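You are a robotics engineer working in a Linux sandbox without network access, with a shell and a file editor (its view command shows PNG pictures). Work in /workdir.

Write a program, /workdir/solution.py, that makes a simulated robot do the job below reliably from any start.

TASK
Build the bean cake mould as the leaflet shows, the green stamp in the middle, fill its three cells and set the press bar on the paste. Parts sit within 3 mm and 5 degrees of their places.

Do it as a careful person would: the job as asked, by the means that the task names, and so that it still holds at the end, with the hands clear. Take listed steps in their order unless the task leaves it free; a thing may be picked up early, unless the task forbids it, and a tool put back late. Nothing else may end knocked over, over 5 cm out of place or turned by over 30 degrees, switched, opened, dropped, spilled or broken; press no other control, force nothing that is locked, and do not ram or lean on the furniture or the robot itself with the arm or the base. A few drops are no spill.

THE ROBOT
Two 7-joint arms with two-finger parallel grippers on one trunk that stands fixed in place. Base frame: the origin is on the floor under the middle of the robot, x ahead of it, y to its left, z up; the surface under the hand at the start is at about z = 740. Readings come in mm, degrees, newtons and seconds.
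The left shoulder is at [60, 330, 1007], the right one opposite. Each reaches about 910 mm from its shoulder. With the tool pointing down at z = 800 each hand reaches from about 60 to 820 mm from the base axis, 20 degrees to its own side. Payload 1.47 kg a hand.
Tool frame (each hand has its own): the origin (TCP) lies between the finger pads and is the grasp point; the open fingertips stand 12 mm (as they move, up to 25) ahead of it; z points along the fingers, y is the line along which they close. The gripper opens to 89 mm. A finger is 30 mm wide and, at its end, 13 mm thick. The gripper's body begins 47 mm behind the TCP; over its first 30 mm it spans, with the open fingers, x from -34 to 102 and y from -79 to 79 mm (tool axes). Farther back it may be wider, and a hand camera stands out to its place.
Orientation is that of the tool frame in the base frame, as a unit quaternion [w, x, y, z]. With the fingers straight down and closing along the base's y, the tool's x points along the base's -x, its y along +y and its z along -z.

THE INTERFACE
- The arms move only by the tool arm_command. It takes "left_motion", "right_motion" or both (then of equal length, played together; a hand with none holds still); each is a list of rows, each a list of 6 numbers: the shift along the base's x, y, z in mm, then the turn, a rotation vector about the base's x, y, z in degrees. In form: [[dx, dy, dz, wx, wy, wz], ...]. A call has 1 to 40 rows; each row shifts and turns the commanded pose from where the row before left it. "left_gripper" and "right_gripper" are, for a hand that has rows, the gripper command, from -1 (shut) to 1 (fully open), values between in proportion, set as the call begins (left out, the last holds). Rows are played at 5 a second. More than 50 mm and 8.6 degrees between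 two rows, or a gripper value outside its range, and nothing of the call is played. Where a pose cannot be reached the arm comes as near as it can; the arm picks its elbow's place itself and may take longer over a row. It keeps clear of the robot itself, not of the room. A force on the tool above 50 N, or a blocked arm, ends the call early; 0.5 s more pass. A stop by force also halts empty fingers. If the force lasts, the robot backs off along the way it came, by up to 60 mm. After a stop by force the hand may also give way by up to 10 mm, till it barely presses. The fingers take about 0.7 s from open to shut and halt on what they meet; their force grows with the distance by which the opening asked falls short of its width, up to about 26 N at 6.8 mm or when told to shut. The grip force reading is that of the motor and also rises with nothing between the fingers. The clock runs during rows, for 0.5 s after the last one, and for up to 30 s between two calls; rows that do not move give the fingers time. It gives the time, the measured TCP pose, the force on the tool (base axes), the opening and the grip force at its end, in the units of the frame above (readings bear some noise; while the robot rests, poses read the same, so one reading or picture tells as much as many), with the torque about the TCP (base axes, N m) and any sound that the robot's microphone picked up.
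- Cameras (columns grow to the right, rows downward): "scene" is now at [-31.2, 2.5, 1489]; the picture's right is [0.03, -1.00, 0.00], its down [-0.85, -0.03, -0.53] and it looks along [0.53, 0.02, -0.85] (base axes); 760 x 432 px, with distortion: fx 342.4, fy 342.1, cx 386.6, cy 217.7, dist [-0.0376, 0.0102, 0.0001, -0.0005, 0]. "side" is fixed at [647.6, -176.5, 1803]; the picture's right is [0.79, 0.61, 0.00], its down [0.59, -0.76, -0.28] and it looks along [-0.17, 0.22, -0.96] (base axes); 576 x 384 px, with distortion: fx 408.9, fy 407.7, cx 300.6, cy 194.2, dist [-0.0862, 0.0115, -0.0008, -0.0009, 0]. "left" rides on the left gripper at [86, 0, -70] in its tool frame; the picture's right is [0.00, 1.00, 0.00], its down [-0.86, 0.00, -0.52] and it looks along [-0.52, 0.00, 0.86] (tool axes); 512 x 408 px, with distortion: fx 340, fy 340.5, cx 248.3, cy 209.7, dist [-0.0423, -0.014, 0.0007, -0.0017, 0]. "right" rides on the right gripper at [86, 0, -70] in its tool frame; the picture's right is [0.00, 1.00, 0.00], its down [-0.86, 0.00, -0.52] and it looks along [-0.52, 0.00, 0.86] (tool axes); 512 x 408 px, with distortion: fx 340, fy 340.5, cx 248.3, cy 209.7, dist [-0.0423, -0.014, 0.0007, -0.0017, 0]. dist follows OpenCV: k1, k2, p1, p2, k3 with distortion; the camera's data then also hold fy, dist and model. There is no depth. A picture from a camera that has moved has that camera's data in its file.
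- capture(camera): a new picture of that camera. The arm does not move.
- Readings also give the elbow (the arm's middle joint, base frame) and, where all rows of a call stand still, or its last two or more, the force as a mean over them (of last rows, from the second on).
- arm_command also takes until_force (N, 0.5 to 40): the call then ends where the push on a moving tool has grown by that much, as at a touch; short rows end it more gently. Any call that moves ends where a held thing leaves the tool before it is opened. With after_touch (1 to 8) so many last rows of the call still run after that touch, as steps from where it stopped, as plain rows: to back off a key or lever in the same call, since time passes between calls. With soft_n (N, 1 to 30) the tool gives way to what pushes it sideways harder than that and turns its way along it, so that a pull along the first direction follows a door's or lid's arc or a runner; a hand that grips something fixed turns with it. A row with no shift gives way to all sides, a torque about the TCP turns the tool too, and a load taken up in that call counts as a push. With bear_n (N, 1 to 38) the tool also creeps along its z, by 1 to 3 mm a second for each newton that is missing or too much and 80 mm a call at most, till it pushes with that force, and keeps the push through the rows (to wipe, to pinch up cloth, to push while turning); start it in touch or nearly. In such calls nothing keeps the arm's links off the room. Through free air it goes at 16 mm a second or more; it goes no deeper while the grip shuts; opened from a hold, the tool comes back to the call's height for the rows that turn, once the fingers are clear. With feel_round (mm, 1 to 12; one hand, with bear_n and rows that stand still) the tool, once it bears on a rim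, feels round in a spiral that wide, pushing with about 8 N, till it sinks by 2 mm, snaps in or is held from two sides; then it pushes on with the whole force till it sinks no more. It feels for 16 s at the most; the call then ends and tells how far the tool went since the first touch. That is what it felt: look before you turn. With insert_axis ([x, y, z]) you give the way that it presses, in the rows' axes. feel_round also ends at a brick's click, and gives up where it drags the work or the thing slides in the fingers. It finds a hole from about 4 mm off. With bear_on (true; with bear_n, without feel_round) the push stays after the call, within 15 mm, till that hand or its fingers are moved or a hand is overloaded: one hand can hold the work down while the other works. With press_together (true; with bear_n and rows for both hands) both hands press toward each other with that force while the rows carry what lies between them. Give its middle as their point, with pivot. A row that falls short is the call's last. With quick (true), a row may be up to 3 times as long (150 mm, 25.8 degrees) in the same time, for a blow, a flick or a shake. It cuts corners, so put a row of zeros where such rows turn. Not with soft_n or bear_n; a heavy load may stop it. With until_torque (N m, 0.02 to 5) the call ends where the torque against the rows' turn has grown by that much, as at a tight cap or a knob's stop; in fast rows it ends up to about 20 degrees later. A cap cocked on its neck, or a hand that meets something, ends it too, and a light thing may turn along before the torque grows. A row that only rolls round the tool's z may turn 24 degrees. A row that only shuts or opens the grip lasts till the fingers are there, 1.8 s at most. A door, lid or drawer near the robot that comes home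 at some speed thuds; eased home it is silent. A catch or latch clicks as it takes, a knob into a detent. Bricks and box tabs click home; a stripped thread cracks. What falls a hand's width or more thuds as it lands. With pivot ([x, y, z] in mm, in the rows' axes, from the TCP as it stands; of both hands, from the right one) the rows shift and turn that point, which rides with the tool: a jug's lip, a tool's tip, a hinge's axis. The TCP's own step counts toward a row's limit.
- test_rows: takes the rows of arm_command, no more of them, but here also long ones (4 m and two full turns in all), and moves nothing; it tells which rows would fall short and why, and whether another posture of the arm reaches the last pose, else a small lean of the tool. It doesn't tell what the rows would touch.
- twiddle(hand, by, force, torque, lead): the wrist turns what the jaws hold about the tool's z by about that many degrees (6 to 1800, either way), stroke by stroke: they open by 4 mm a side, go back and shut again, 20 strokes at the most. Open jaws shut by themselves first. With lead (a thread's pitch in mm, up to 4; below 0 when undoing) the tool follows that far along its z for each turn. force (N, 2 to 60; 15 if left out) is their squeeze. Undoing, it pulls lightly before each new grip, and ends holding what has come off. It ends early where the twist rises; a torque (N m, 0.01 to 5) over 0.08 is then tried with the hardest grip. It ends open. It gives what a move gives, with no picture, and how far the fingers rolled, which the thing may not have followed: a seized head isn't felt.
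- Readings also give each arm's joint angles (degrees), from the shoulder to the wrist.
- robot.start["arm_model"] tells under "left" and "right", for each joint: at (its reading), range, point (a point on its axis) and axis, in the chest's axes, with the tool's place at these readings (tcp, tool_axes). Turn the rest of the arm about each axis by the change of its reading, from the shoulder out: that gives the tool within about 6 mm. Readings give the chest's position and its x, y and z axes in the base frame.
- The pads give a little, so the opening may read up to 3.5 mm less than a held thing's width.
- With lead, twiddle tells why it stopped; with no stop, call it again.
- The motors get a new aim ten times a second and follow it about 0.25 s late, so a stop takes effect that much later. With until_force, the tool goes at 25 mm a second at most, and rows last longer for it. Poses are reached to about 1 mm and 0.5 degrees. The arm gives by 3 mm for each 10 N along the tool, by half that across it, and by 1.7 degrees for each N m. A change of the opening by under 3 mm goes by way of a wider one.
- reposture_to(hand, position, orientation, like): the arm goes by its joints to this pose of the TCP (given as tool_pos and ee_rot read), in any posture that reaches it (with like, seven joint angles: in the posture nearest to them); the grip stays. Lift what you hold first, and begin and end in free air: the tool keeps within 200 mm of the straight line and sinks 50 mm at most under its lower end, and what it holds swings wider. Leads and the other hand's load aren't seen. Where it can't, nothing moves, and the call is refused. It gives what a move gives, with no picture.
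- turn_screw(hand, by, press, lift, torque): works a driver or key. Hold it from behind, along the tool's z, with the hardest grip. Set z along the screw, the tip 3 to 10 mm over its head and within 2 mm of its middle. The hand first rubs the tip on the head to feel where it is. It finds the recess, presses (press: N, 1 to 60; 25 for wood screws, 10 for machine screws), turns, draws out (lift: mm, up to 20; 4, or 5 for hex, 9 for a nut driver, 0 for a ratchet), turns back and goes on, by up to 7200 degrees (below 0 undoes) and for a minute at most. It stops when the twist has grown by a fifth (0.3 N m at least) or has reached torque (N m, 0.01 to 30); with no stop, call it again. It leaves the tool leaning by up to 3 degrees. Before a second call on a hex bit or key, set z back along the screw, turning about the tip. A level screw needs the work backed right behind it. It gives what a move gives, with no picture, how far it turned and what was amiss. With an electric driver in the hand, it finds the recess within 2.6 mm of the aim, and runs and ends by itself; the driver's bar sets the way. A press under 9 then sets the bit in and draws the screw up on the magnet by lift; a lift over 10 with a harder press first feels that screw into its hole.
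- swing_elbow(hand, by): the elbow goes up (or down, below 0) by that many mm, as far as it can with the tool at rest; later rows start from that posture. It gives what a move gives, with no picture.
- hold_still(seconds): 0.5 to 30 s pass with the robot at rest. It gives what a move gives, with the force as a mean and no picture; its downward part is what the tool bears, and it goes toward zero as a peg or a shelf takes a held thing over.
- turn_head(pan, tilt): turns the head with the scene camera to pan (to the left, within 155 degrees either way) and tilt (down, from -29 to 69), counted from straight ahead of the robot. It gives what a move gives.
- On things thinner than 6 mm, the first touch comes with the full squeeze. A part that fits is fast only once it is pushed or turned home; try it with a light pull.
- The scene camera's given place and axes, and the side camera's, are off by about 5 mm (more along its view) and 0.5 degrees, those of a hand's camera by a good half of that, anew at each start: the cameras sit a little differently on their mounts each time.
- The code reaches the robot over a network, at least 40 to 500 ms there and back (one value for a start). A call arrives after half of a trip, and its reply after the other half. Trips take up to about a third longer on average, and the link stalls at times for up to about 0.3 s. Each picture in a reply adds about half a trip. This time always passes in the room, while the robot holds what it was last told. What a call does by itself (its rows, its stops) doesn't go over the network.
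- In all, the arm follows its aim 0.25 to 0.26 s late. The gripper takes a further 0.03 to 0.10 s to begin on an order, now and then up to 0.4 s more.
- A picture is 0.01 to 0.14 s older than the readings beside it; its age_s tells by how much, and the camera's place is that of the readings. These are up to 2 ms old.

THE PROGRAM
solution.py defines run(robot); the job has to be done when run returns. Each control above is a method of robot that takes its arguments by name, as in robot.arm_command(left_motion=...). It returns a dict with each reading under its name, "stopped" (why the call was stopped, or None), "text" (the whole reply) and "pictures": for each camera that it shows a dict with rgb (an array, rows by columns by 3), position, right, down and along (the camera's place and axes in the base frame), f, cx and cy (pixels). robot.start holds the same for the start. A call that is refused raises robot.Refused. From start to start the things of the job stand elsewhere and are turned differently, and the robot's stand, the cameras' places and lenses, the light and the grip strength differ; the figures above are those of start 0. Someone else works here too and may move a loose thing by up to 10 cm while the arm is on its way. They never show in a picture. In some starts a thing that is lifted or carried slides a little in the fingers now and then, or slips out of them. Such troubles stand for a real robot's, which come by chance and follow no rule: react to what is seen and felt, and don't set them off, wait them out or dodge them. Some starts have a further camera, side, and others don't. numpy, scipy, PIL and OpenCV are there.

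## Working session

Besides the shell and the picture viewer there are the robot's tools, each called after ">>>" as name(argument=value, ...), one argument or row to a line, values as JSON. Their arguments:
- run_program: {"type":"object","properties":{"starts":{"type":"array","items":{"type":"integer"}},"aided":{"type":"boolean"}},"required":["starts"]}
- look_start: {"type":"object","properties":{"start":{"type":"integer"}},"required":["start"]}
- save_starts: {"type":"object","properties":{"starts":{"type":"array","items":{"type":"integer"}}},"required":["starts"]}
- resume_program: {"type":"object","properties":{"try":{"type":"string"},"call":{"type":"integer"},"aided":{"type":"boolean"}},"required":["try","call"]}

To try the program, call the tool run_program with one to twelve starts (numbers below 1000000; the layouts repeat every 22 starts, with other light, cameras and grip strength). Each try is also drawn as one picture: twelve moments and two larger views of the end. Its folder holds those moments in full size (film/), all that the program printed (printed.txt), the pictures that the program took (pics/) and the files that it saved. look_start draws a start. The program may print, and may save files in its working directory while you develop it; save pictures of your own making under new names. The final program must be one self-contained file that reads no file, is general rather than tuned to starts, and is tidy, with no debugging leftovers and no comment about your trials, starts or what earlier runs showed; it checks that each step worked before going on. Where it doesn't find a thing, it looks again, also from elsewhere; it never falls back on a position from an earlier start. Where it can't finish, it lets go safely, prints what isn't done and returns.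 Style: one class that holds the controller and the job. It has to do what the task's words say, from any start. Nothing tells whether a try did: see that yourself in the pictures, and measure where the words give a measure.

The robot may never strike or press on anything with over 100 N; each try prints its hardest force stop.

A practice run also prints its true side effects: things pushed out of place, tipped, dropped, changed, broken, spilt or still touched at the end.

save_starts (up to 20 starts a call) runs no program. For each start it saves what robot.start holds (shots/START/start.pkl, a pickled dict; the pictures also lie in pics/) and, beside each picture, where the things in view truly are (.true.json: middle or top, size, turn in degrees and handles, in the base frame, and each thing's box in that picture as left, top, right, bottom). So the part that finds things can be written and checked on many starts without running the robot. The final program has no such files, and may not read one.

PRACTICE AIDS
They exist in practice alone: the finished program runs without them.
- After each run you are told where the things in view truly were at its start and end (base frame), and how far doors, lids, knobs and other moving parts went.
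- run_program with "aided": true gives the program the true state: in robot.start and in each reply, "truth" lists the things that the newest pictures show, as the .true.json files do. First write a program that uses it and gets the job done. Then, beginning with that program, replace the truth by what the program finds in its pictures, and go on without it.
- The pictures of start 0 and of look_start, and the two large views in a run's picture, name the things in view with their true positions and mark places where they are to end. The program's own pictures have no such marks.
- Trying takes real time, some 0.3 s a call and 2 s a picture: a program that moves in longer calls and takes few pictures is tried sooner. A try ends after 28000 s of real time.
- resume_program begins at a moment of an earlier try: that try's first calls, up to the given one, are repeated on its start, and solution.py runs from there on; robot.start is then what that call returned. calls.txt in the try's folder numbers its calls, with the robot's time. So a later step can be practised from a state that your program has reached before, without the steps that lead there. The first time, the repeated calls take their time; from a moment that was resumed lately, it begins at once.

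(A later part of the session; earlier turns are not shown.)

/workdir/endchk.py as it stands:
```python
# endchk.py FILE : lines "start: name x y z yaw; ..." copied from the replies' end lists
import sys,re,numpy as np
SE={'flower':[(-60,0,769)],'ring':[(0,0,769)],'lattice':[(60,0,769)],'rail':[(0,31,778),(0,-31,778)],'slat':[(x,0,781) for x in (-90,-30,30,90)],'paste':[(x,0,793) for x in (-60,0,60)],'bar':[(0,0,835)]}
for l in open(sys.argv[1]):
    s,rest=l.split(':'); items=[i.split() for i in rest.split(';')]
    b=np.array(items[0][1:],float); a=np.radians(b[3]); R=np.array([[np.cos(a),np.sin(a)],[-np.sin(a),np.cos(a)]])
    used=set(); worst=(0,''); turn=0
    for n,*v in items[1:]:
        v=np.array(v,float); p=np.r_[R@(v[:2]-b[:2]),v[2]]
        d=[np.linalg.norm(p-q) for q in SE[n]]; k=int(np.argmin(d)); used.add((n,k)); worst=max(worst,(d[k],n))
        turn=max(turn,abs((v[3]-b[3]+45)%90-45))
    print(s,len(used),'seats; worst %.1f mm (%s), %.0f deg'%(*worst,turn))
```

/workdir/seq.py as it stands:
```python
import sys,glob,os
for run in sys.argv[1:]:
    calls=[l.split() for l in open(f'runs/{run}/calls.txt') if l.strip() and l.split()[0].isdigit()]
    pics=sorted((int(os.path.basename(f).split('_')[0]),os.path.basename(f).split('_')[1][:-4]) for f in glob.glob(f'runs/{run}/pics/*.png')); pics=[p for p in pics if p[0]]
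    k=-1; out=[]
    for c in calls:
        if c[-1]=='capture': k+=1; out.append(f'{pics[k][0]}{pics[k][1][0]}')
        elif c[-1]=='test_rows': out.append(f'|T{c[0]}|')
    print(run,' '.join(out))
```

View /workdir/pics/m.png

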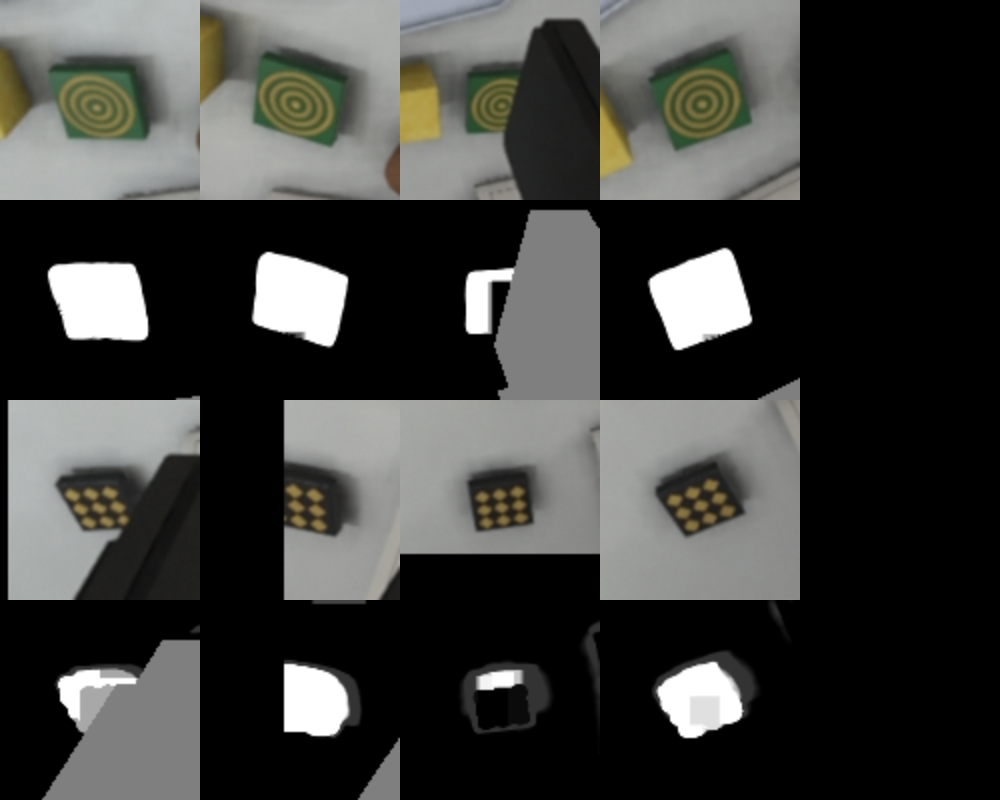

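>>> run_program(
  starts=[1116,1117,1118,1119,1120,1121,1122,1123,1124,1125,1126,1127],
)

```text
start 1116: the program ran to its end; ended at 896 s after 434 calls; force stops 0; side effects: none; picture: runs/050_start1116/film.png
truly, at the start (base frame, mm): mould board middle [484.0, -99.0, 796.0], turned -86.0 degrees; mould rail middle [441.0, 278.0, 757.0], turned -92.0 degrees; mould rail middle [504.0, 328.0, 757.0], turned -98.0 degrees; cross slat middle [788.0, 199.0, 755.0], turned -144.0 degrees; cross slat middle [709.0, 70.0, 755.0], turned 77.0 degrees; cross slat middle [487.0, 145.0, 755.0], turned 3.0 degrees; cross slat middle [641.0, 198.0, 755.0], turned 9.0 degrees; flower stamp middle [649.0, -440.0, 748.0], turned -5.0 degrees; ring stamp middle [442.0, -406.0, 748.0], turned 110.0 degrees; lattice stamp middle [445.0, -298.0, 748.0], turned -48.0 degrees; bean paste block middle [631.0, -584.0, 757.0], turned -43.0 degrees; bean paste block middle [723.0, -427.0, 757.0], turned 25.0 degrees; bean paste block middle [616.0, -240.0, 757.0], turned 170.0 degrees; press bar middle [640.0, -15.0, 765.0], turned -88.0 degrees; paste tray middle [559.0, -420.0, 744.0], turned -90.0 degrees
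truly, at the end (base frame, mm): mould board middle [482.0, -99.0, 796.0], turned -86.0 degrees; mould rail middle [513.0, -97.0, 778.0], turned -86.0 degrees; mould rail middle [451.0, -101.0, 778.0], turned -86.0 degrees; cross slat middle [487.0, -189.0, 781.0], turned -176.0 degrees; cross slat middle [484.0, -128.0, 781.0], turned 4.0 degrees; cross slat middle [476.0, -9.0, 781.0], turned 4.0 degrees; cross slat middle [480.0, -69.0, 781.0], turned 4.0 degrees; flower stamp middle [478.0, -40.0, 769.0], turned 4.0 degrees; ring stamp middle [483.0, -99.0, 769.0], turned -176.0 degrees; lattice stamp middle [486.0, -159.0, 769.0], turned -86.0 degrees; bean paste block middle [478.0, -39.0, 793.0], turned 4.0 degrees; bean paste block middle [485.0, -159.0, 793.0], turned 93.0 degrees; bean paste block middle [482.0, -99.0, 793.0], turned -176.0 degrees; press bar middle [483.0, -99.0, 835.0], turned -86.0 degrees; bean dumpling pack middle [454.0, 655.0, 749.0], turned -86.0 degrees; paste tray middle [559.0, -420.0, 744.0], turned -90.0 degrees

start 1117: the program ran to its end; ended at 738 s after 432 calls; force stops 0; side effects: none; picture: runs/050_start1117/film.png
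truly, at the start (base frame, mm): mould board middle [575.0, -71.0, 796.0], turned -90.0 degrees; mould rail middle [520.0, 217.0, 757.0], turned -81.0 degrees; mould rail middle [731.0, 296.0, 757.0], turned 157.0 degrees; cross slat middle [782.0, 201.0, 755.0], turned -13.0 degrees; cross slat middle [702.0, 404.0, 755.0], turned -46.0 degrees; cross slat middle [681.0, 140.0, 755.0], turned -171.0 degrees; cross slat middle [567.0, 181.0, 755.0], turned 91.0 degrees; flower stamp middle [559.0, -445.0, 748.0], turned 175.0 degrees; ring stamp middle [576.0, -366.0, 748.0], turned 97.0 degrees; lattice stamp middle [505.0, -312.0, 748.0], turned 174.0 degrees; bean paste block middle [583.0, -270.0, 757.0], turned -63.0 degrees; bean paste block middle [669.0, -302.0, 761.0], turned -48.0 degrees; bean paste block middle [782.0, -321.0, 757.0], turned 7.0 degrees; press bar middle [738.0, -63.0, 765.0], turned -68.0 degrees
truly, at the end (base frame, mm): mould board middle [573.0, -72.0, 796.0], turned -90.0 degrees; mould rail middle [542.0, -72.0, 778.0], turned -90.0 degrees; mould rail middle [604.0, -72.0, 778.0], turned 90.0 degrees; cross slat middle [573.0, -102.0, 781.0], turned 0.0 degrees; cross slat middle [572.0, -42.0, 781.0], turned 0.0 degrees; cross slat middle [572.0, 18.0, 781.0], turned -180.0 degrees; cross slat middle [573.0, -162.0, 781.0], turned 0.0 degrees; flower stamp middle [573.0, -12.0, 769.0], turned -179.0 degrees; ring stamp middle [574.0, -72.0, 769.0], turned 90.0 degrees; lattice stamp middle [574.0, -132.0, 769.0], turned -180.0 degrees; bean paste block middle [573.0, -12.0, 793.0], turned 1.0 degrees; bean paste block middle [573.0, -73.0, 793.0], turned 0.0 degrees; bean paste block middle [574.0, -133.0, 793.0], turned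 90.0 degrees; press bar middle [574.0, -72.0, 835.0], turned -90.0 degrees; bean dumpling pack middle [554.0, 705.0, 749.0], turned -86.0 degrees

start 1118: the program ran to its end; ended at 810 s after 432 calls; force stops 0; side effects: none; picture: runs/050_start1118/film.png
truly, at the start (base frame, mm): mould board middle [508.0, 32.0, 796.0], turned -90.0 degrees; mould rail middle [483.0, 312.0, 757.0], turned 102.0 degrees; mould rail middle [551.0, 334.0, 757.0], turned -90.0 degrees; cross slat middle [764.0, 311.0, 755.0], turned 99.0 degrees; cross slat middle [526.0, 541.0, 755.0], turned 115.0 degrees; cross slat middle [677.0, 197.0, 755.0], turned 16.0 degrees; cross slat middle [623.0, 288.0, 755.0], turned 137.0 degrees; flower stamp middle [722.0, -157.0, 748.0], turned -96.0 degrees; ring stamp middle [516.0, -175.0, 748.0], turned 155.0 degrees; lattice stamp middle [506.0, -302.0, 748.0], turned 46.0 degrees; bean paste block middle [563.0, -413.0, 757.0], turned -89.0 degrees; bean paste block middle [722.0, -27.0, 757.0], turned 125.0 degrees; bean paste block middle [485.0, -383.0, 757.0], turned 158.0 degrees; press bar middle [633.0, 20.0, 765.0], turned 92.0 degrees; paste tray middle [609.0, -270.0, 744.0], turned -90.0 degrees
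truly, at the end (base frame, mm): mould board middle [506.0, 31.0, 796.0], turned -90.0 degrees; mould rail middle [538.0, 31.0, 778.0], turned 90.0 degrees; mould rail middle [476.0, 31.0, 778.0], turned -90.0 degrees; cross slat middle [506.0, 1.0, 781.0], turned 0.0 degrees; cross slat middle [506.0, -59.0, 781.0], turned 0.0 degrees; cross slat middle [507.0, 121.0, 781.0], turned 0.0 degrees; cross slat middle [507.0, 60.0, 781.0], turned 180.0 degrees; flower stamp middle [507.0, 92.0, 769.0], turned -90.0 degrees; ring stamp middle [507.0, 31.0, 769.0], turned 180.0 degrees; lattice stamp middle [506.0, -29.0, 769.0], turned 90.0 degrees; bean paste block middle [508.0, 92.0, 793.0], turned -1.0 degrees; bean paste block middle [507.0, -29.0, 793.0], turned 180.0 degrees; bean paste block middle [508.0, 31.0, 793.0], turned 180.0 degrees; press bar middle [506.0, 31.0, 835.0], turned 89.0 degrees; ribbed tin middle [524.0, -630.0, 759.0], turned -90.0 degrees
The black stamp is tried again: it is not seen in its seat.

start 1119: the program ran to its end; ended at 888 s after 465 calls; force stops 0; side effects: none; picture: runs/050_start1119/film.png
truly, at the start (base frame, mm): mould board middle [526.0, -63.0, 796.0], turned -88.0 degrees; mould rail middle [443.0, 227.0, 757.0], turned -93.0 degrees; mould rail middle [521.0, 251.0, 757.0], turned -86.0 degrees; cross slat middle [822.0, 274.0, 755.0], turned 1.0 degrees; cross slat middle [637.0, 65.0, 755.0], turned 83.0 degrees; cross slat middle [662.0, 250.0, 755.0], turned -6.0 degrees; cross slat middle [747.0, 364.0, 755.0], turned 72.0 degrees; flower stamp middle [740.0, -328.0, 748.0], turned -72.0 degrees; ring stamp middle [506.0, -257.0, 748.0], turned 112.0 degrees; lattice stamp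 middle [505.0, -381.0, 748.0], turned -63.0 degrees; bean paste block middle [708.0, -215.0, 757.0], turned 92.0 degrees; bean paste block middle [720.0, -438.0, 757.0], turned -76.0 degrees; bean paste block middle [509.0, -475.0, 757.0], turned 95.0 degrees; press bar middle [743.0, -20.0, 765.0], turned -90.0 degrees; paste tray middle [609.0, -370.0, 744.0], turned -90.0 degrees; leaflet middle [888.0, -70.0, 873.0], turned -90.0 degrees
truly, at the end (base frame, mm): mould board middle [525.0, -63.0, 796.0], turned -88.0 degrees; mould rail middle [493.0, -64.0, 778.0], turned -88.0 degrees; mould rail middle [555.0, -61.0, 778.0], turned -88.0 degrees; cross slat middle [527.0, -153.0, 781.0], turned 2.0 degrees; cross slat middle [521.0, 27.0, 781.0], turned 2.0 degrees; cross slat middle [523.0, -33.0, 781.0], turned 2.0 degrees; cross slat middle [525.0, -92.0, 781.0], turned 3.0 degrees; flower stamp middle [523.0, -2.0, 769.0], turned 2.0 degrees; ring stamp middle [524.0, -63.0, 769.0], turned 92.0 degrees; lattice stamp middle [527.0, -123.0, 769.0], turned 2.0 degrees; bean paste block middle [524.0, -62.0, 793.0], turned 92.0 degrees; bean paste block middle [526.0, -123.0, 793.0], turned 2.0 degrees; bean paste block middle [522.0, -2.0, 793.0], turned -178.0 degrees; press bar middle [524.0, -63.0, 835.0], turned -88.0 degrees; bean dumpling pack middle [504.0, 705.0, 749.0], turned -86.0 degrees; ribbed tin middle [524.0, -730.0, 759.0], turned -90.0 degrees
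The slat is tried again: it was not carried over.

start 1120: the program ran to its end; ended at 762 s after 441 calls; force stops 0; side effects: none; picture: runs/050_start1120/film.png
truly, at the start (base frame, mm): mould board middle [568.0, -6.0, 796.0], turned -99.0 degrees; mould rail middle [438.0, 389.0, 757.0], turned 92.0 degrees; mould rail middle [524.0, 318.0, 757.0], turned 73.0 degrees; cross slat middle [812.0, 399.0, 755.0], turned -62.0 degrees; cross slat middle [609.0, 397.0, 755.0], turned -64.0 degrees; cross slat middle [607.0, 242.0, 755.0], turned -90.0 degrees; cross slat middle [675.0, 313.0, 755.0], turned 81.0 degrees; flower stamp middle [482.0, -428.0, 748.0], turned 126.0 degrees; ring stamp middle [511.0, -224.0, 748.0], turned 105.0 degrees; lattice stamp middle [704.0, -289.0, 748.0], turned 51.0 degrees; bean paste block middle [513.0, -351.0, 757.0], turned 100.0 degrees; bean paste block middle [600.0, -359.0, 761.0], turned -14.0 degrees; bean paste block middle [777.0, -321.0, 757.0], turned -78.0 degrees; press bar middle [717.0, -39.0, 765.0], turned -91.0 degrees; paste tray middle [609.0, -320.0, 744.0], turned -90.0 degrees
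truly, at the end (base frame, mm): mould board middle [564.0, -8.0, 796.0], turned -100.0 degrees; mould rail middle [595.0, -14.0, 778.0], turned 80.0 degrees; mould rail middle [534.0, -3.0, 778.0], turned 80.0 degrees; cross slat middle [560.0, -38.0, 781.0], turned -10.0 degrees; cross slat middle [570.0, 21.0, 781.0], turned 170.0 degrees; cross slat middle [549.0, -97.0, 781.0], turned 170.0 degrees; cross slat middle [580.0, 81.0, 781.0], turned -10.0 degrees; flower stamp middle [575.0, 51.0, 769.0], turned 170.0 degrees; ring stamp middle [565.0, -8.0, 769.0], turned 80.0 degrees; lattice stamp middle [554.0, -67.0, 769.0], turned 80.0 degrees; bean paste block middle [575.0, 51.0, 793.0], turned 80.0 degrees; bean paste block middle [565.0, -8.0, 793.0], turned -10.0 degrees; bean paste block middle [554.0, -68.0, 793.0], turned -10.0 degrees; press bar middle [564.0, -7.0, 835.0], turned -100.0 degrees; ribbed tin middle [524.0, -680.0, 759.0], turned -90.0 degrees; bean dumpling pack middle [504.0, 755.0, 749.0], turned -86.0 degrees

start 1121: the program ran to its end; ended at 694 s after 438 calls; force stops 0; side effects: none; picture: runs/050_start1121/film.png
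truly, at the start (base frame, mm): mould board middle [480.0, -98.0, 796.0], turned -98.0 degrees; mould rail middle [442.0, 179.0, 757.0], turned -93.0 degrees; mould rail middle [477.0, 193.0, 757.0], turned -90.0 degrees; cross slat middle [531.0, 222.0, 755.0], turned -120.0 degrees; cross slat middle [703.0, 328.0, 755.0], turned 177.0 degrees; cross slat middle [619.0, 202.0, 755.0], turned 85.0 degrees; cross slat middle [587.0, 109.0, 755.0], turned -19.0 degrees; flower stamp middle [417.0, -512.0, 748.0], turned -99.0 degrees; ring stamp middle [433.0, -327.0, 748.0], turned -119.0 degrees; lattice stamp middle [439.0, -440.0, 748.0], turned -80.0 degrees; bean paste block middle [548.0, -419.0, 761.0], turned 73.0 degrees; bean paste block middle [610.0, -564.0, 757.0], turned -159.0 degrees; bean paste block middle [646.0, -381.0, 757.0], turned -147.0 degrees; press bar middle [657.0, -190.0, 765.0], turned -98.0 degrees; paste tray middle [547.0, -426.0, 744.0], turned -87.0 degrees; leaflet middle [845.0, -131.0, 873.0], turned -89.0 degrees
truly, at the end (base frame, mm): mould board middle [479.0, -98.0, 796.0], turned -98.0 degrees; mould rail middle [510.0, -103.0, 778.0], turned -98.0 degrees; mould rail middle [448.0, -94.0, 778.0], turned -98.0 degrees; cross slat middle [492.0, -9.0, 781.0], turned 172.0 degrees; cross slat middle [475.0, -129.0, 781.0], turned 172.0 degrees; cross slat middle [466.0, -187.0, 781.0], turned -8.0 degrees; cross slat middle [483.0, -68.0, 781.0], turned -8.0 degrees; flower stamp middle [488.0, -38.0, 769.0], turned -98.0 degrees; ring stamp middle [480.0, -98.0, 769.0], turned -98.0 degrees; lattice stamp middle [471.0, -157.0, 769.0], turned -98.0 degrees; bean paste block middle [471.0, -157.0, 793.0], turned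 82.0 degrees; bean paste block middle [479.0, -98.0, 793.0], turned -98.0 degrees; bean paste block middle [488.0, -39.0, 793.0], turned -98.0 degrees; press bar middle [479.0, -99.0, 835.0], turned -98.0 degrees; bean dumpling pack middle [454.0, 655.0, 749.0], turned -86.0 degrees; paste tray middle [547.0, -426.0, 744.0], turned -87.0 degrees

start 1122: the program ran to its end; ended at 719 s after 444 calls; force stops 0; side effects: none; picture: runs/050_start1122/film.png
truly, at the start (base frame, mm): mould board middle [366.0, 19.0, 796.0], turned -94.0 degrees; mould rail middle [420.0, 412.0, 757.0], turned 88.0 degrees; mould rail middle [355.0, 322.0, 757.0], turned 81.0 degrees; cross slat middle [667.0, 394.0, 755.0], turned -174.0 degrees; cross slat middle [546.0, 333.0, 755.0], turned -146.0 degrees; cross slat middle [273.0, 323.0, 755.0], turned 64.0 degrees; cross slat middle [451.0, 219.0, 755.0], turned -7.0 degrees; flower stamp middle [278.0, -374.0, 748.0], turned -33.0 degrees; ring stamp middle [260.0, -180.0, 748.0], turned -78.0 degrees; lattice stamp middle [293.0, -279.0, 748.0], turned 19.0 degrees; bean paste block middle [418.0, -348.0, 761.0], turned -11.0 degrees; bean paste block middle [422.0, -202.0, 761.0], turned 142.0 degrees; bean paste block middle [515.0, -306.0, 757.0], turned -54.0 degrees; press bar middle [513.0, -102.0, 765.0], turned 95.0 degrees; leaflet middle [667.0, -66.0, 873.0], turned -88.0 degrees; paste tray middle [411.0, -282.0, 744.0], turned -94.0 degrees
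truly, at the end (base frame, mm): mould board middle [366.0, 19.0, 796.0], turned -94.0 degrees; mould rail middle [334.0, 21.0, 778.0], turned 86.0 degrees; mould rail middle [396.0, 17.0, 778.0], turned 86.0 degrees; cross slat middle [358.0, -71.0, 781.0], turned 176.0 degrees; cross slat middle [372.0, 108.0, 781.0], turned 176.0 degrees; cross slat middle [362.0, -11.0, 781.0], turned -4.0 degrees; cross slat middle [367.0, 48.0, 781.0], turned -4.0 degrees; flower stamp middle [371.0, 79.0, 769.0], turned -4.0 degrees; ring stamp middle [365.0, 19.0, 769.0], turned -94.0 degrees; lattice stamp middle [361.0, -40.0, 769.0], turned -4.0 degrees; bean paste block middle [361.0, -41.0, 793.0], turned -4.0 degrees; bean paste block middle [371.0, 79.0, 793.0], turned 176.0 degrees; bean paste block middle [366.0, 18.0, 793.0], turned -4.0 degrees; press bar middle [365.0, 20.0, 835.0], turned 86.0 degrees; ribbed tin middle [324.0, -630.0, 759.0], turned -90.0 degrees; ribbed tin middle [494.0, -630.0, 759.0], turned -90.0 degrees

start 1123: the program ran to its end; ended at 690 s after 418 calls; force stops 0; side effects: none; picture: runs/050_start1123/film.png
truly, at the start (base frame, mm): mould board middle [529.0, 28.0, 796.0], turned -88.0 degrees; mould rail middle [476.0, 354.0, 757.0], turned 75.0 degrees; mould rail middle [609.0, 376.0, 757.0], turned 133.0 degrees; cross slat middle [831.0, 317.0, 755.0], turned -118.0 degrees; cross slat middle [679.0, 159.0, 755.0], turned 20.0 degrees; cross slat middle [745.0, 305.0, 755.0], turned -82.0 degrees; cross slat middle [582.0, 241.0, 755.0], turned -160.0 degrees; flower stamp middle [485.0, -423.0, 748.0], turned -98.0 degrees; ring stamp middle [706.0, -230.0, 748.0], turned -6.0 degrees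; lattice stamp middle [503.0, -318.0, 748.0], turned -155.0 degrees; bean paste block middle [774.0, -380.0, 757.0], turned -7.0 degrees; bean paste block middle [471.0, -218.0, 757.0], turned -47.0 degrees; bean paste block middle [718.0, -305.0, 757.0], turned -43.0 degrees; press bar middle [704.0, -50.0, 765.0], turned -90.0 degrees; paste tray middle [609.0, -320.0, 744.0], turned -90.0 degrees
truly, at the end (base frame, mm): mould board middle [528.0, 27.0, 796.0], turned -88.0 degrees; mould rail middle [497.0, 26.0, 778.0], turned 92.0 degrees; mould rail middle [559.0, 28.0, 778.0], turned 92.0 degrees; cross slat middle [529.0, -2.0, 781.0], turned -178.0 degrees; cross slat middle [531.0, -62.0, 781.0], turned 2.0 degrees; cross slat middle [528.0, 57.0, 781.0], turned -178.0 degrees; cross slat middle [526.0, 117.0, 781.0], turned -178.0 degrees; flower stamp middle [526.0, 87.0, 769.0], turned -88.0 degrees; ring stamp middle [528.0, 27.0, 769.0], turned 2.0 degrees; lattice stamp middle [530.0, -33.0, 769.0], turned -88.0 degrees; bean paste block middle [525.0, 87.0, 793.0], turned 92.0 degrees; bean paste block middle [529.0, -33.0, 793.0], turned 2.0 degrees; bean paste block middle [527.0, 27.0, 793.0], turned 2.0 degrees; press bar middle [528.0, 27.0, 835.0], turned -88.0 degrees; ribbed tin middle [524.0, -680.0, 759.0], turned -90.0 degrees; bean dumpling pack middle [504.0, 755.0, 749.0], turned -86.0 degrees

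start 1124: the program ran to its end; ended at 773 s after 420 calls; force stops 0; side effects: none; picture: runs/050_start1124/film.png
truly, at the start (base frame, mm): mould board middle [528.0, -105.0, 796.0], turned -91.0 degrees; mould rail middle [497.0, 231.0, 757.0], turned -84.0 degrees; mould rail middle [705.0, 164.0, 757.0], turned 173.0 degrees; cross slat middle [700.0, 286.0, 755.0], turned 122.0 degrees; cross slat middle [445.0, 154.0, 755.0], turned 83.0 degrees; cross slat middle [693.0, 33.0, 755.0], turned 11.0 degrees; cross slat middle [672.0, 84.0, 755.0], turned -9.0 degrees; flower stamp middle [698.0, -371.0, 748.0], turned -66.0 degrees; ring stamp middle [467.0, -328.0, 748.0], turned 161.0 degrees; lattice stamp middle [463.0, -466.0, 748.0], turned -124.0 degrees; bean paste block middle [661.0, -475.0, 757.0], turned -161.0 degrees; bean paste block middle [556.0, -498.0, 761.0], turned -179.0 degrees; bean paste block middle [464.0, -582.0, 757.0], turned 39.0 degrees; press bar middle [694.0, -145.0, 765.0], turned -90.0 degrees; paste tray middle [567.0, -404.0, 744.0], turned -89.0 degrees
truly, at the end (base frame, mm): mould board middle [528.0, -105.0, 796.0], turned -91.0 degrees; mould rail middle [559.0, -105.0, 778.0], turned -91.0 degrees; mould rail middle [497.0, -104.0, 778.0], turned 89.0 degrees; cross slat middle [528.0, -135.0, 781.0], turned -1.0 degrees; cross slat middle [530.0, -15.0, 781.0], turned -1.0 degrees; cross slat middle [527.0, -195.0, 781.0], turned -1.0 degrees; cross slat middle [529.0, -75.0, 781.0], turned -1.0 degrees; flower stamp middle [529.0, -45.0, 769.0], turned -1.0 degrees; ring stamp middle [528.0, -105.0, 769.0], turned 179.0 degrees; lattice stamp middle [528.0, -164.0, 769.0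], turned -91.0 degrees; bean paste block middle [529.0, -105.0, 793.0], turned -91.0 degrees; bean paste block middle [530.0, -44.0, 793.0], turned -91.0 degrees; bean paste block middle [528.0, -164.0, 793.0], turned 89.0 degrees; press bar middle [529.0, -105.0, 835.0], turned -91.0 degrees; bean dumpling pack middle [504.0, 655.0, 749.0], turned -86.0 degrees; paste tray middle [567.0, -404.0, 744.0], turned -90.0 degrees

start 1125: the program ran to its end; ended at 742 s after 437 calls; force stops 0; side effects: none; picture: runs/050_start1125/film.png
truly, at the start (base frame, mm): mould board middle [523.0, -70.0, 796.0], turned -90.0 degrees; mould rail middle [447.0, 271.0, 757.0], turned -91.0 degrees; mould rail middle [513.0, 246.0, 757.0], turned -83.0 degrees; cross slat middle [666.0, 262.0, 755.0], turned -66.0 degrees; cross slat middle [870.0, 235.0, 755.0], turned 107.0 degrees; cross slat middle [594.0, 188.0, 755.0], turned -65.0 degrees; cross slat middle [716.0, 147.0, 755.0], turned 1.0 degrees; flower stamp middle [466.0, -385.0, 748.0], turned 38.0 degrees; ring stamp middle [521.0, -265.0, 748.0], turned -75.0 degrees; lattice stamp middle [724.0, -245.0, 748.0], turned -99.0 degrees; bean paste block middle [625.0, -394.0, 761.0], turned -12.0 degrees; bean paste block middle [615.0, -466.0, 761.0], turned -6.0 degrees; bean paste block middle [833.0, -346.0, 757.0], turned 39.0 degrees; press bar middle [733.0, -39.0, 765.0], turned -80.0 degrees; paste tray middle [622.0, -373.0, 744.0], turned -91.0 degrees
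truly, at the end (base frame, mm): mould board middle [523.0, -70.0, 796.0], turned -90.0 degrees; mould rail middle [492.0, -70.0, 778.0], turned -90.0 degrees; mould rail middle [554.0, -70.0, 778.0], turned -90.0 degrees; cross slat middle [523.0, -40.0, 781.0], turned 180.0 degrees; cross slat middle [523.0, -100.0, 781.0], turned 0.0 degrees; cross slat middle [523.0, 20.0, 781.0], turned 180.0 degrees; cross slat middle [523.0, -160.0, 781.0], turned 0.0 degrees; flower stamp middle [523.0, -10.0, 769.0], turned 90.0 degrees; ring stamp middle [523.0, -70.0, 769.0], turned 0.0 degrees; lattice stamp middle [523.0, -130.0, 769.0], turned -91.0 degrees; bean paste block middle [523.0, -70.0, 793.0], turned 0.0 degrees; bean paste block middle [523.0, -10.0, 793.0], turned 0.0 degrees; bean paste block middle [523.0, -130.0, 793.0], turned 90.0 degrees; press bar middle [523.0, -70.0, 835.0], turned -90.0 degrees; bean dumpling pack middle [504.0, 705.0, 749.0], turned -86.0 degrees; ribbed tin middle [524.0, -730.0, 759.0], turned -90.0 degrees
The green stamp is tried again: it is no longer there.

start 1126: the program ran to its end; ended at 794 s after 464 calls; force stops 0; side effects: none; picture: runs/050_start1126/film.png
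truly, at the start (base frame, mm): mould board middle [552.0, 32.0, 796.0], turned -96.0 degrees; mould rail middle [494.0, 360.0, 757.0], turned -95.0 degrees; mould rail middle [533.0, 332.0, 757.0], turned -90.0 degrees; cross slat middle [854.0, 301.0, 755.0], turned 121.0 degrees; cross slat middle [438.0, 303.0, 755.0], turned -76.0 degrees; cross slat middle [611.0, 298.0, 755.0], turned -23.0 degrees; cross slat middle [745.0, 364.0, 755.0], turned -42.0 degrees; flower stamp middle [468.0, -389.0, 748.0], turned -176.0 degrees; ring stamp middle [734.0, -249.0, 748.0], turned -100.0 degrees; lattice stamp middle [497.0, -242.0, 748.0], turned 65.0 degrees; bean paste block middle [609.0, -314.0, 761.0], turned -172.0 degrees; bean paste block middle [486.0, -317.0, 757.0], turned -24.0 degrees; bean paste block middle [743.0, -364.0, 757.0], turned 151.0 degrees; press bar middle [714.0, 114.0, 765.0], turned -99.0 degrees; paste tray middle [609.0, -270.0, 744.0], turned -90.0 degrees; leaflet middle [886.0, -8.0, 873.0], turned -86.0 degrees
truly, at the end (base frame, mm): mould board middle [548.0, 33.0, 796.0], turned -96.0 degrees; mould rail middle [517.0, 36.0, 778.0], turned -96.0 degrees; mould rail middle [578.0, 30.0, 778.0], turned -96.0 degrees; cross slat middle [544.0, 3.0, 781.0], turned -6.0 degrees; cross slat middle [556.0, 123.0, 781.0], turned 174.0 degrees; cross slat middle [538.0, -57.0, 781.0], turned 175.0 degrees; cross slat middle [550.0, 63.0, 781.0], turned -6.0 degrees; flower stamp middle [554.0, 93.0, 769.0], turned 174.0 degrees; ring stamp middle [548.0, 33.0, 769.0], turned -96.0 degrees; lattice stamp middle [542.0, -27.0, 769.0], turned 85.0 degrees; bean paste block middle [553.0, 93.0, 793.0], turned -96.0 degrees;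 bean paste block middle [541.0, -27.0, 793.0], turned -6.0 degrees; bean paste block middle [547.0, 33.0, 793.0], turned 174.0 degrees; press bar middle [547.0, 32.0, 835.0], turned -96.0 degrees; ribbed tin middle [524.0, -630.0, 759.0], turned -90.0 degrees
The black stamp is tried again: it is no longer there.
The black stamp is tried again: it is not seen in its seat.

start 1127: the program ran to its end; ended at 929 s after 506 calls; force stops 0; side effects: none; picture: runs/050_start1127/film.png
truly, at the start (base frame, mm): mould board middle [466.0, -20.0, 796.0], turned -93.0 degrees; mould rail middle [416.0, 340.0, 757.0], turned -79.0 degrees; mould rail middle [493.0, 256.0, 757.0], turned -92.0 degrees; cross slat middle [705.0, 288.0, 755.0], turned -25.0 degrees; cross slat middle [566.0, 313.0, 755.0], turned -78.0 degrees; cross slat middle [655.0, 393.0, 755.0], turned 152.0 degrees; cross slat middle [662.0, 146.0, 755.0], turned -110.0 degrees; flower stamp middle [402.0, -390.0, 748.0], turned 179.0 degrees; ring stamp middle [439.0, -248.0, 748.0], turned 87.0 degrees; lattice stamp middle [657.0, -284.0, 748.0], turned 120.0 degrees; bean paste block middle [752.0, -412.0, 757.0], turned 77.0 degrees; bean paste block middle [472.0, -381.0, 757.0], turned 176.0 degrees; bean paste block middle [673.0, -411.0, 757.0], turned -43.0 degrees; press bar middle [669.0, -72.0, 765.0], turned -84.0 degrees; paste tray middle [559.0, -320.0, 744.0], turned -90.0 degrees
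truly, at the end (base frame, mm): mould board middle [463.0, -21.0, 796.0], turned -93.0 degrees; mould rail middle [433.0, -19.0, 778.0], turned -93.0 degrees; mould rail middle [494.0, -22.0, 778.0], turned -93.0 degrees; cross slat middle [465.0, 10.0, 781.0], turned -3.0 degrees; cross slat middle [459.0, -110.0, 781.0], turned 177.0 degrees; cross slat middle [462.0, -50.0, 781.0], turned 176.0 degrees; cross slat middle [468.0, 70.0, 781.0], turned 177.0 degrees; flower stamp middle [467.0, 40.0, 769.0], turned 177.0 degrees; ring stamp middle [463.0, -21.0, 769.0], turned 87.0 degrees; lattice stamp middle [460.0, -81.0, 769.0], turned 177.0 degrees; bean paste block middle [466.0, 40.0, 793.0], turned 87.0 degrees; bean paste block middle [460.0, -80.0, 793.0], turned 177.0 degrees; bean paste block middle [463.0, -19.0, 793.0], turned -3.0 degrees; press bar middle [464.0, -21.0, 835.0], turned -93.0 degrees; ribbed tin middle [474.0, -680.0, 759.0], turned -90.0 degrees; bean dumpling pack middle [454.0, 755.0, 749.0], turned -86.0 degrees
The black stamp is tried again: it is no longer there.
The black stamp is tried again: it was not carried over.
```

```bash
cd /workdir && cat > end050.txt <<'EOF'
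1116: b 482 -99 796 -86; rail 513 -97 778 -86; rail 451 -101 778 -86; slat 487 -189 781 -176; slat 484 -128 781 4; slat 476 -9 781 4; slat 480 -69 781 4; flower 478 -40 769 4; ring 483 -99 769 -176; lattice 486 -159 769 -86; paste 478 -39 793 4; paste 485 -159 793 93; paste 482 -99 793 -176; bar 483 -99 835 -86
1117: b 573 -72 796 -90; rail 542 -72 778 -90; rail 604 -72 778 90; slat 573 -102 781 0; slat 572 -42 781 0; slat 572 18 781 -180; slat 573 -162 781 0; flower 573 -12 769 -179; ring 574 -72 769 90; lattice 574 -132 769 -180; paste 573 -12 793 1; paste 573 -73 793 0; paste 574 -133 793 90; bar 574 -72 835 -90
1118: b 506 31 796 -90; rail 538 31 778 90; rail 476 31 778 -90; slat 506 1 781 0; slat 506 -59 781 0; slat 507 121 781 0; slat 507 60 781 180; flower 507 92 769 -90; ring 507 31 769 180; lattice 506 -29 769 90; paste 508 92 793 -1; paste 507 -29 793 180; paste 508 31 793 180; bar 506 31 835 89
1119: b 525 -63 796 -88; rail 493 -64 778 -88; rail 555 -61 778 -88; slat 527 -153 781 2; slat 521 27 781 2; slat 523 -33 781 2; slat 525 -92 781 3; flower 523 -2 769 2; ring 524 -63 769 92; lattice 527 -123 769 2; paste 524 -62 793 92; paste 526 -123 793 2; paste 522 -2 793 -178; bar 524 -63 835 -88
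1120: b 564 -8 796 -100; rail 595 -14 778 80; rail 534 -3 778 80; slat 560 -38 781 -10; slat 570 21 781 170; slat 549 -97 781 170; slat 580 81 781 -10; flower 575 51 769 170; ring 565 -8 769 80; lattice 554 -67 769 80; paste 575 51 793 80; paste 565 -8 793 -10; paste 554 -68 793 -10; bar 564 -7 835 -100
1121: b 479 -98 796 -98; rail 510 -103 778 -98; rail 448 -94 778 -98; slat 492 -9 781 172; slat 475 -129 781 172; slat 466 -187 781 -8; slat 483 -68 781 -8; flower 488 -38 769 -98; ring 480 -98 769 -98; lattice 471 -157 769 -98; paste 471 -157 793 82; paste 479 -98 793 -98; paste 488 -39 793 -98; bar 479 -99 835 -98
1122: b 366 19 796 -94; rail 334 21 778 86; rail 396 17 778 86; slat 358 -71 781 176; slat 372 108 781 176; slat 362 -11 781 -4; slat 367 48 781 -4; flower 371 79 769 -4; ring 365 19 769 -94; lattice 361 -40 769 -4; paste 361 -41 793 -4; paste 371 79 793 176; paste 366 18 793 -4; bar 365 20 835 86
1123: b 528 27 796 -88; rail 497 26 778 92; rail 559 28 778 92; slat 529 -2 781 -178; slat 531 -62 781 2; slat 528 57 781 -178; slat 526 117 781 -178; flower 526 87 769 -88; ring 528 27 769 2; lattice 530 -33 769 -88; paste 525 87 793 92; paste 529 -33 793 2; paste 527 27 793 2; bar 528 27 835 -88
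1124: b 528 -105 796 -91; rail 559 -105 778 -91; rail 497 -104 778 89; slat 528 -135 781 -1; slat 530 -15 781 -1; slat 527 -195 781 -1; slat 529 -75 781 -1; flower 529 -45 769 -1; ring 528 -105 769 179; lattice 528 -164 769 -91; paste 529 -105 793 -91; paste 530 -44 793 -91; paste 528 -164 793 89; bar 529 -105 835 -91
1125: b 523 -70 796 -90; rail 492 -70 778 -90; rail 554 -70 778 -90; slat 523 -40 781 180; slat 523 -100 781 0; slat 523 20 781 180; slat 523 -160 781 0; flower 523 -10 769 90; ring 523 -70 769 0; lattice 523 -130 769 -91; paste 523 -70 793 0; paste 523 -10 793 0; paste 523 -130 793 90; bar 523 -70 835 -90
1126: b 548 33 796 -96; rail 517 36 778 -96; rail 578 30 778 -96; slat 544 3 781 -6; slat 556 123 781 174; slat 538 -57 781 175; slat 550 63 781 -6; flower 554 93 769 174; ring 548 33 769 -96; lattice 542 -27 769 85; paste 553 93 793 -96; paste 541 -27 793 -6; paste 547 33 793 174; bar 547 32 835 -96
1127: b 463 -21 796 -93; rail 433 -19 778 -93; rail 494 -22 778 -93; slat 465 10 781 -3; slat 459 -110 781 177; slat 462 -50 781 176; slat 468 70 781 177; flower 467 40 769 177; ring 463 -21 769 87; lattice 460 -81 769 177; paste 466 40 793 87; paste 460 -80 793 177; paste 463 -19 793 -3; bar 464 -21 835 -93
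EOF
python3 endchk.py end050.txt; python3 seq.py 050_start1118 050_start1119 050_start1126 050_start1127 049_start1104 049_start1106
```

```text
1116 13 seats; worst 1.3 mm (slat), 1 deg
1117 13 seats; worst 1.4 mm (paste), 1 deg
1118 13 seats; worst 2.2 mm (paste), 1 deg
1119 13 seats; worst 1.4 mm (slat), 1 deg
1120 13 seats; worst 1.3 mm (slat), 0 deg
1121 13 seats; worst 1.3 mm (slat), 0 deg
1122 13 seats; worst 1.9 mm (slat), 0 deg
1123 13 seats; worst 1.1 mm (slat), 0 deg
1124 13 seats; worst 1.4 mm (paste), 0 deg
1125 13 seats; worst 0.0 mm (slat), 1 deg
1126 13 seats; worst 1.5 mm (slat), 1 deg
1127 13 seats; worst 2.0 mm (paste), 1 deg
050_start1118 6s 9l 14l 18l 23l 28l 32l 35l 43r 48r 52r 57r 62r 66r 69r 74r 76r 79r |T67| 85r 87r 89r 92r 96r 101r 103r 105r |T90| 111r 114r 116r 119r 122r 127r 129r 132r |T113| 138r 140r 142r 145r 149r 152r 159r 162r 165r 171l 174l 178l 181l 183l 185l |T161| 191l 193l 195l 199l 202l 206l 208l 211l |T184| 216l 218l 221l 224l 227l 231l 235l 238l 242l 244l 246l |T216| 251l 253l 256l 259l 262l 267l 269l 271l |T239| 278l 280l 282l 285l 288l 292l 295l 297l |T263| 302l 304l 306l 309l 313l 316l 320l 322l 324l |T289| 330l 332l 334l 337l 340l 344l 347l 351l 356r 358r 360r |T323| 366r 368r 370r 373r 376r 380r 383r 385r |T346| 390r 392r 394r 397r 400r 405r 407r 409r 411r |T371| 416r 418r 420r 423r 426r 433l 436l 439l 442l 444l 446l |T405| 452l 454l 456l 459l 462l 465l 469l 473l 476l
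050_start1119 6s 10l 15l 19l 24l 29l 33l 36l 43r 48r 52r 57r 62r 66r 69r 74r 77r 79r |T67| 85r 87r 90r 93r 96r 101r 104r 106r |T90| 112r 114r 116r 119r 123r 127r 130r 132r |T113| 138r 140r 142r 145r 149r 153r 156r 160r 166l 168l 170l |T147| 176l 178l 180l 183l 186l 191l 193l 195l |T170| 201l 203l 205l 208l 211l 218r 221r 224r 230l 232l 234l |T206| 240l 242l 244l 247l 250l 255l 257l 259l 261l |T231| 272l 276l 281l 288r 291r 294r 300l 302l 304l |T270| 309l 312l 314l 317l 320l 324l 326l 328l |T293| 334l 336l 338l 341l 344l 347l 351l 354l 356l 358l |T321| 363l 365l 367l 370l 374l 377l 383r 386r 389r 393r 395r 397r |T358| 402r 404r 406r 409r 415r 420r 422r 424r |T384| 429r 431r 433r 436r 439r 443r 446r 448r 450r |T409| 455r 457r 459r 462r 465r 469r 473r 476r 479r 481r 483r |T441| 488r 490r 492r 496r 499r 503r 506r 509r
050_start1126 6s 9l 14l 18l 23l 28l 31l 35l 42r 47r 51r 56r 61r 64r 68r 74r 76r 78r |T67| 85r 87r 89r 92r 96r 100r 103r 105r |T90| 111r 114r 116r 119r 123r 127r 130r 136r 140r 143r 149l 152l 156l 162r 164r 166r 168r |T145| 174r 176r 178r 181r 184r 191r 194r 198r 203l 207l 210l 213l 215l 218l 220l |T192| 225l 227l 229l 233l 236l 240l 242l 244l |T215| 250l 252l 254l 257l 260l 265l 268l 271l 275l 277l 279l |T247| 284l 286l 288l 292l 295l 299l 303l 305l 307l |T273| 314l 316l 318l 321l 324l 329l 331l 333l |T297| 338l 340l 342l 346l 349l 352l 356l 358l 360l |T323| 366l 368l 370l 373l 377l 380l 384l 387l 390l 396r 398r 400r |T360| 405r 407r 409r 412r 416r 420r 422r 424r |T383| 429r 431r 433r 436r 440r 444r 446r 448r |T406| 453r 455r 457r 460r 463r 470l 473l 476l 479l 481l 483l |T440| 489l 491l 493l 496l 499l 503l 506l 509l
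050_start1127 6s 10l 15l 19l 24l 29l 33l 37l 44r 49r 53r 58r 63r 67r 70r 75r 78r 80r 82r |T70| 90r 92r 94r 97r 101r 104r 109r 111r 113r 115r |T98| 122r 124r 126r 129r 133r 138r 140r 147r 151r 156r 161r 164r 168r 171r 174r 176r |T150| 187r 191r 196r 201r 204r 207r 211r 213r 215r |T185| 220r 223r 225r 228r 231r 235r 239r 242r 248l 250l 252l |T219| 257l 259l 261l 265l 268l 272l 274l 276l |T242| 282l 284l 286l 289l 292l 298r 302r 305r 311l 313l 315l |T278| 320l 322l 324l 328l 331l 334l 339l 341l 343l 345l |T306| 350l 352l 354l 357l 361l 364l 368l 370l 372l |T332| 377l 379l 382l 385l 388l 391l 395l 397l 399l 401l |T360| 407l 409l 411l 414l 417l 420l 427r 430r 433r 436r 438r 440r |T397| 446r 448r 450r 453r 456r 460r 462r 464r 466r |T422| 472r 474r 476r 479r 482r 486r 488r 490r 492r |T447| 497r 499r 501r 505r 508r 512r 515r 518r 521r 523r 525r |T479| 531r 533r 535r 538r 541r 544r 548r 551r 554r
049_start1104 6s 9l 14l 18l 23l 28l 31l 35l 42r 47r 51r 56r 61r 65r 68r 73r 76r 78r 80r |T69| 86r 97l 101l 104l 108l 111l 115l 121r 123r 125r |T107| 131r 133r 136r 139r 142r 147r 149r 151r |T130| 157r 159r 161r 164r 167r 174l 177l 181l 184l 186l 188l |T164| 194l 196l 198l 201l 205l 209l 211l 213l |T187| 219l 221l 223l 226l 229l 232l 237l 240l 243l 247l 249l 251l |T222| 256l 258l 260l 264l 267l 272l 274l 276l 278l |T247| 285l 287l 289l 292l 295l 299l 301l 304l |T271| 309l 311l 313l 316l 319l 324l 326l 328l |T294| 333l 335l 338l 341l 344l 348l 351l 354l 360r 362r 364r |T328| 369r 371r 373r 376r 383r 387r 389r 391r |T354| 396r 398r 401r 404r 410r 414r 416r 418r 420r |T382| 426r 428r 430r 433r 436r 442l 445l 448l 452l 454l 456l 458l |T418| 463l 465l 467l 470l 473l 477l 481l 484l
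049_start1106 6s 9l 14l 18l 23l 28l 31l 35l 42r 47r 51r 56r 61r 64r 68r 73r 76r 78r 80r |T69| 86r 88r 91r 94r 97r 102r 104r 107r 109r |T94| 115r 117r 119r 122r 126r 129r 134r 136r 138r |T120| 144r 146r 148r 151r 155r 161l 165l 168l 172l 174l 176l |T154| 182l 184l 186l 189l 192l 197l 199l 201l |T177| 207l 209l 211l 214l 217l 222l 225l 228l 232l 234l 236l 238l |T211| 243l 246l 248l 251l 255l 258l 262l 264l 267l 269l |T239| 274l 276l 278l 282l 285l 289l 291l 293l |T262| 299l 301l 303l 306l 309l 312l 317l 319l 321l |T288| 332l 335l 339l 344l 347l 350l 353l 355l 358l 360l |T324| 365l 367l 369l 372l 375l 380l 383l 386l 391r 394r 396r |T358| 401r 403r 405r 408r 414r 419r 421r 423r |T384| 428r 430r 432r 435r 438r 443r 445r 447r |T407| 452r 454r 456r 459r 465r 472l 475l 478l 483r 485r 488r |T446| 493r 495r 497r 500r 503r 509l 512l 516l
```

```bash
cd /workdir && python3 - <<'EOF'
import cv2,numpy as np,glob
rows=[('050_start1118',[149,152,159,162]),('050_start1126',[181,184,191,194]),('050_start1119',[261,272,276,281]),('050_start1127',[176,187,191,196]),('049_start1104',[80,86,97,101]),('049_start1106',[321,332,335,339])]
out=[]
for run,ns in rows:
    r=[]
    for n in ns:
        f=glob.glob(f'runs/{run}/pics/{n:03d}_*.png')[0]
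        im=cv2.resize(cv2.imread(f),(320,255),interpolation=cv2.INTER_AREA); cv2.putText(im,run[-4:]+' '+str(n),(4,16),0,0.5,(0,0,255),2); r.append(im)
    out.append(np.hstack(r))
cv2.imwrite('pics/m.png',np.vstack(out))
EOF
```

```text
(no output)
```

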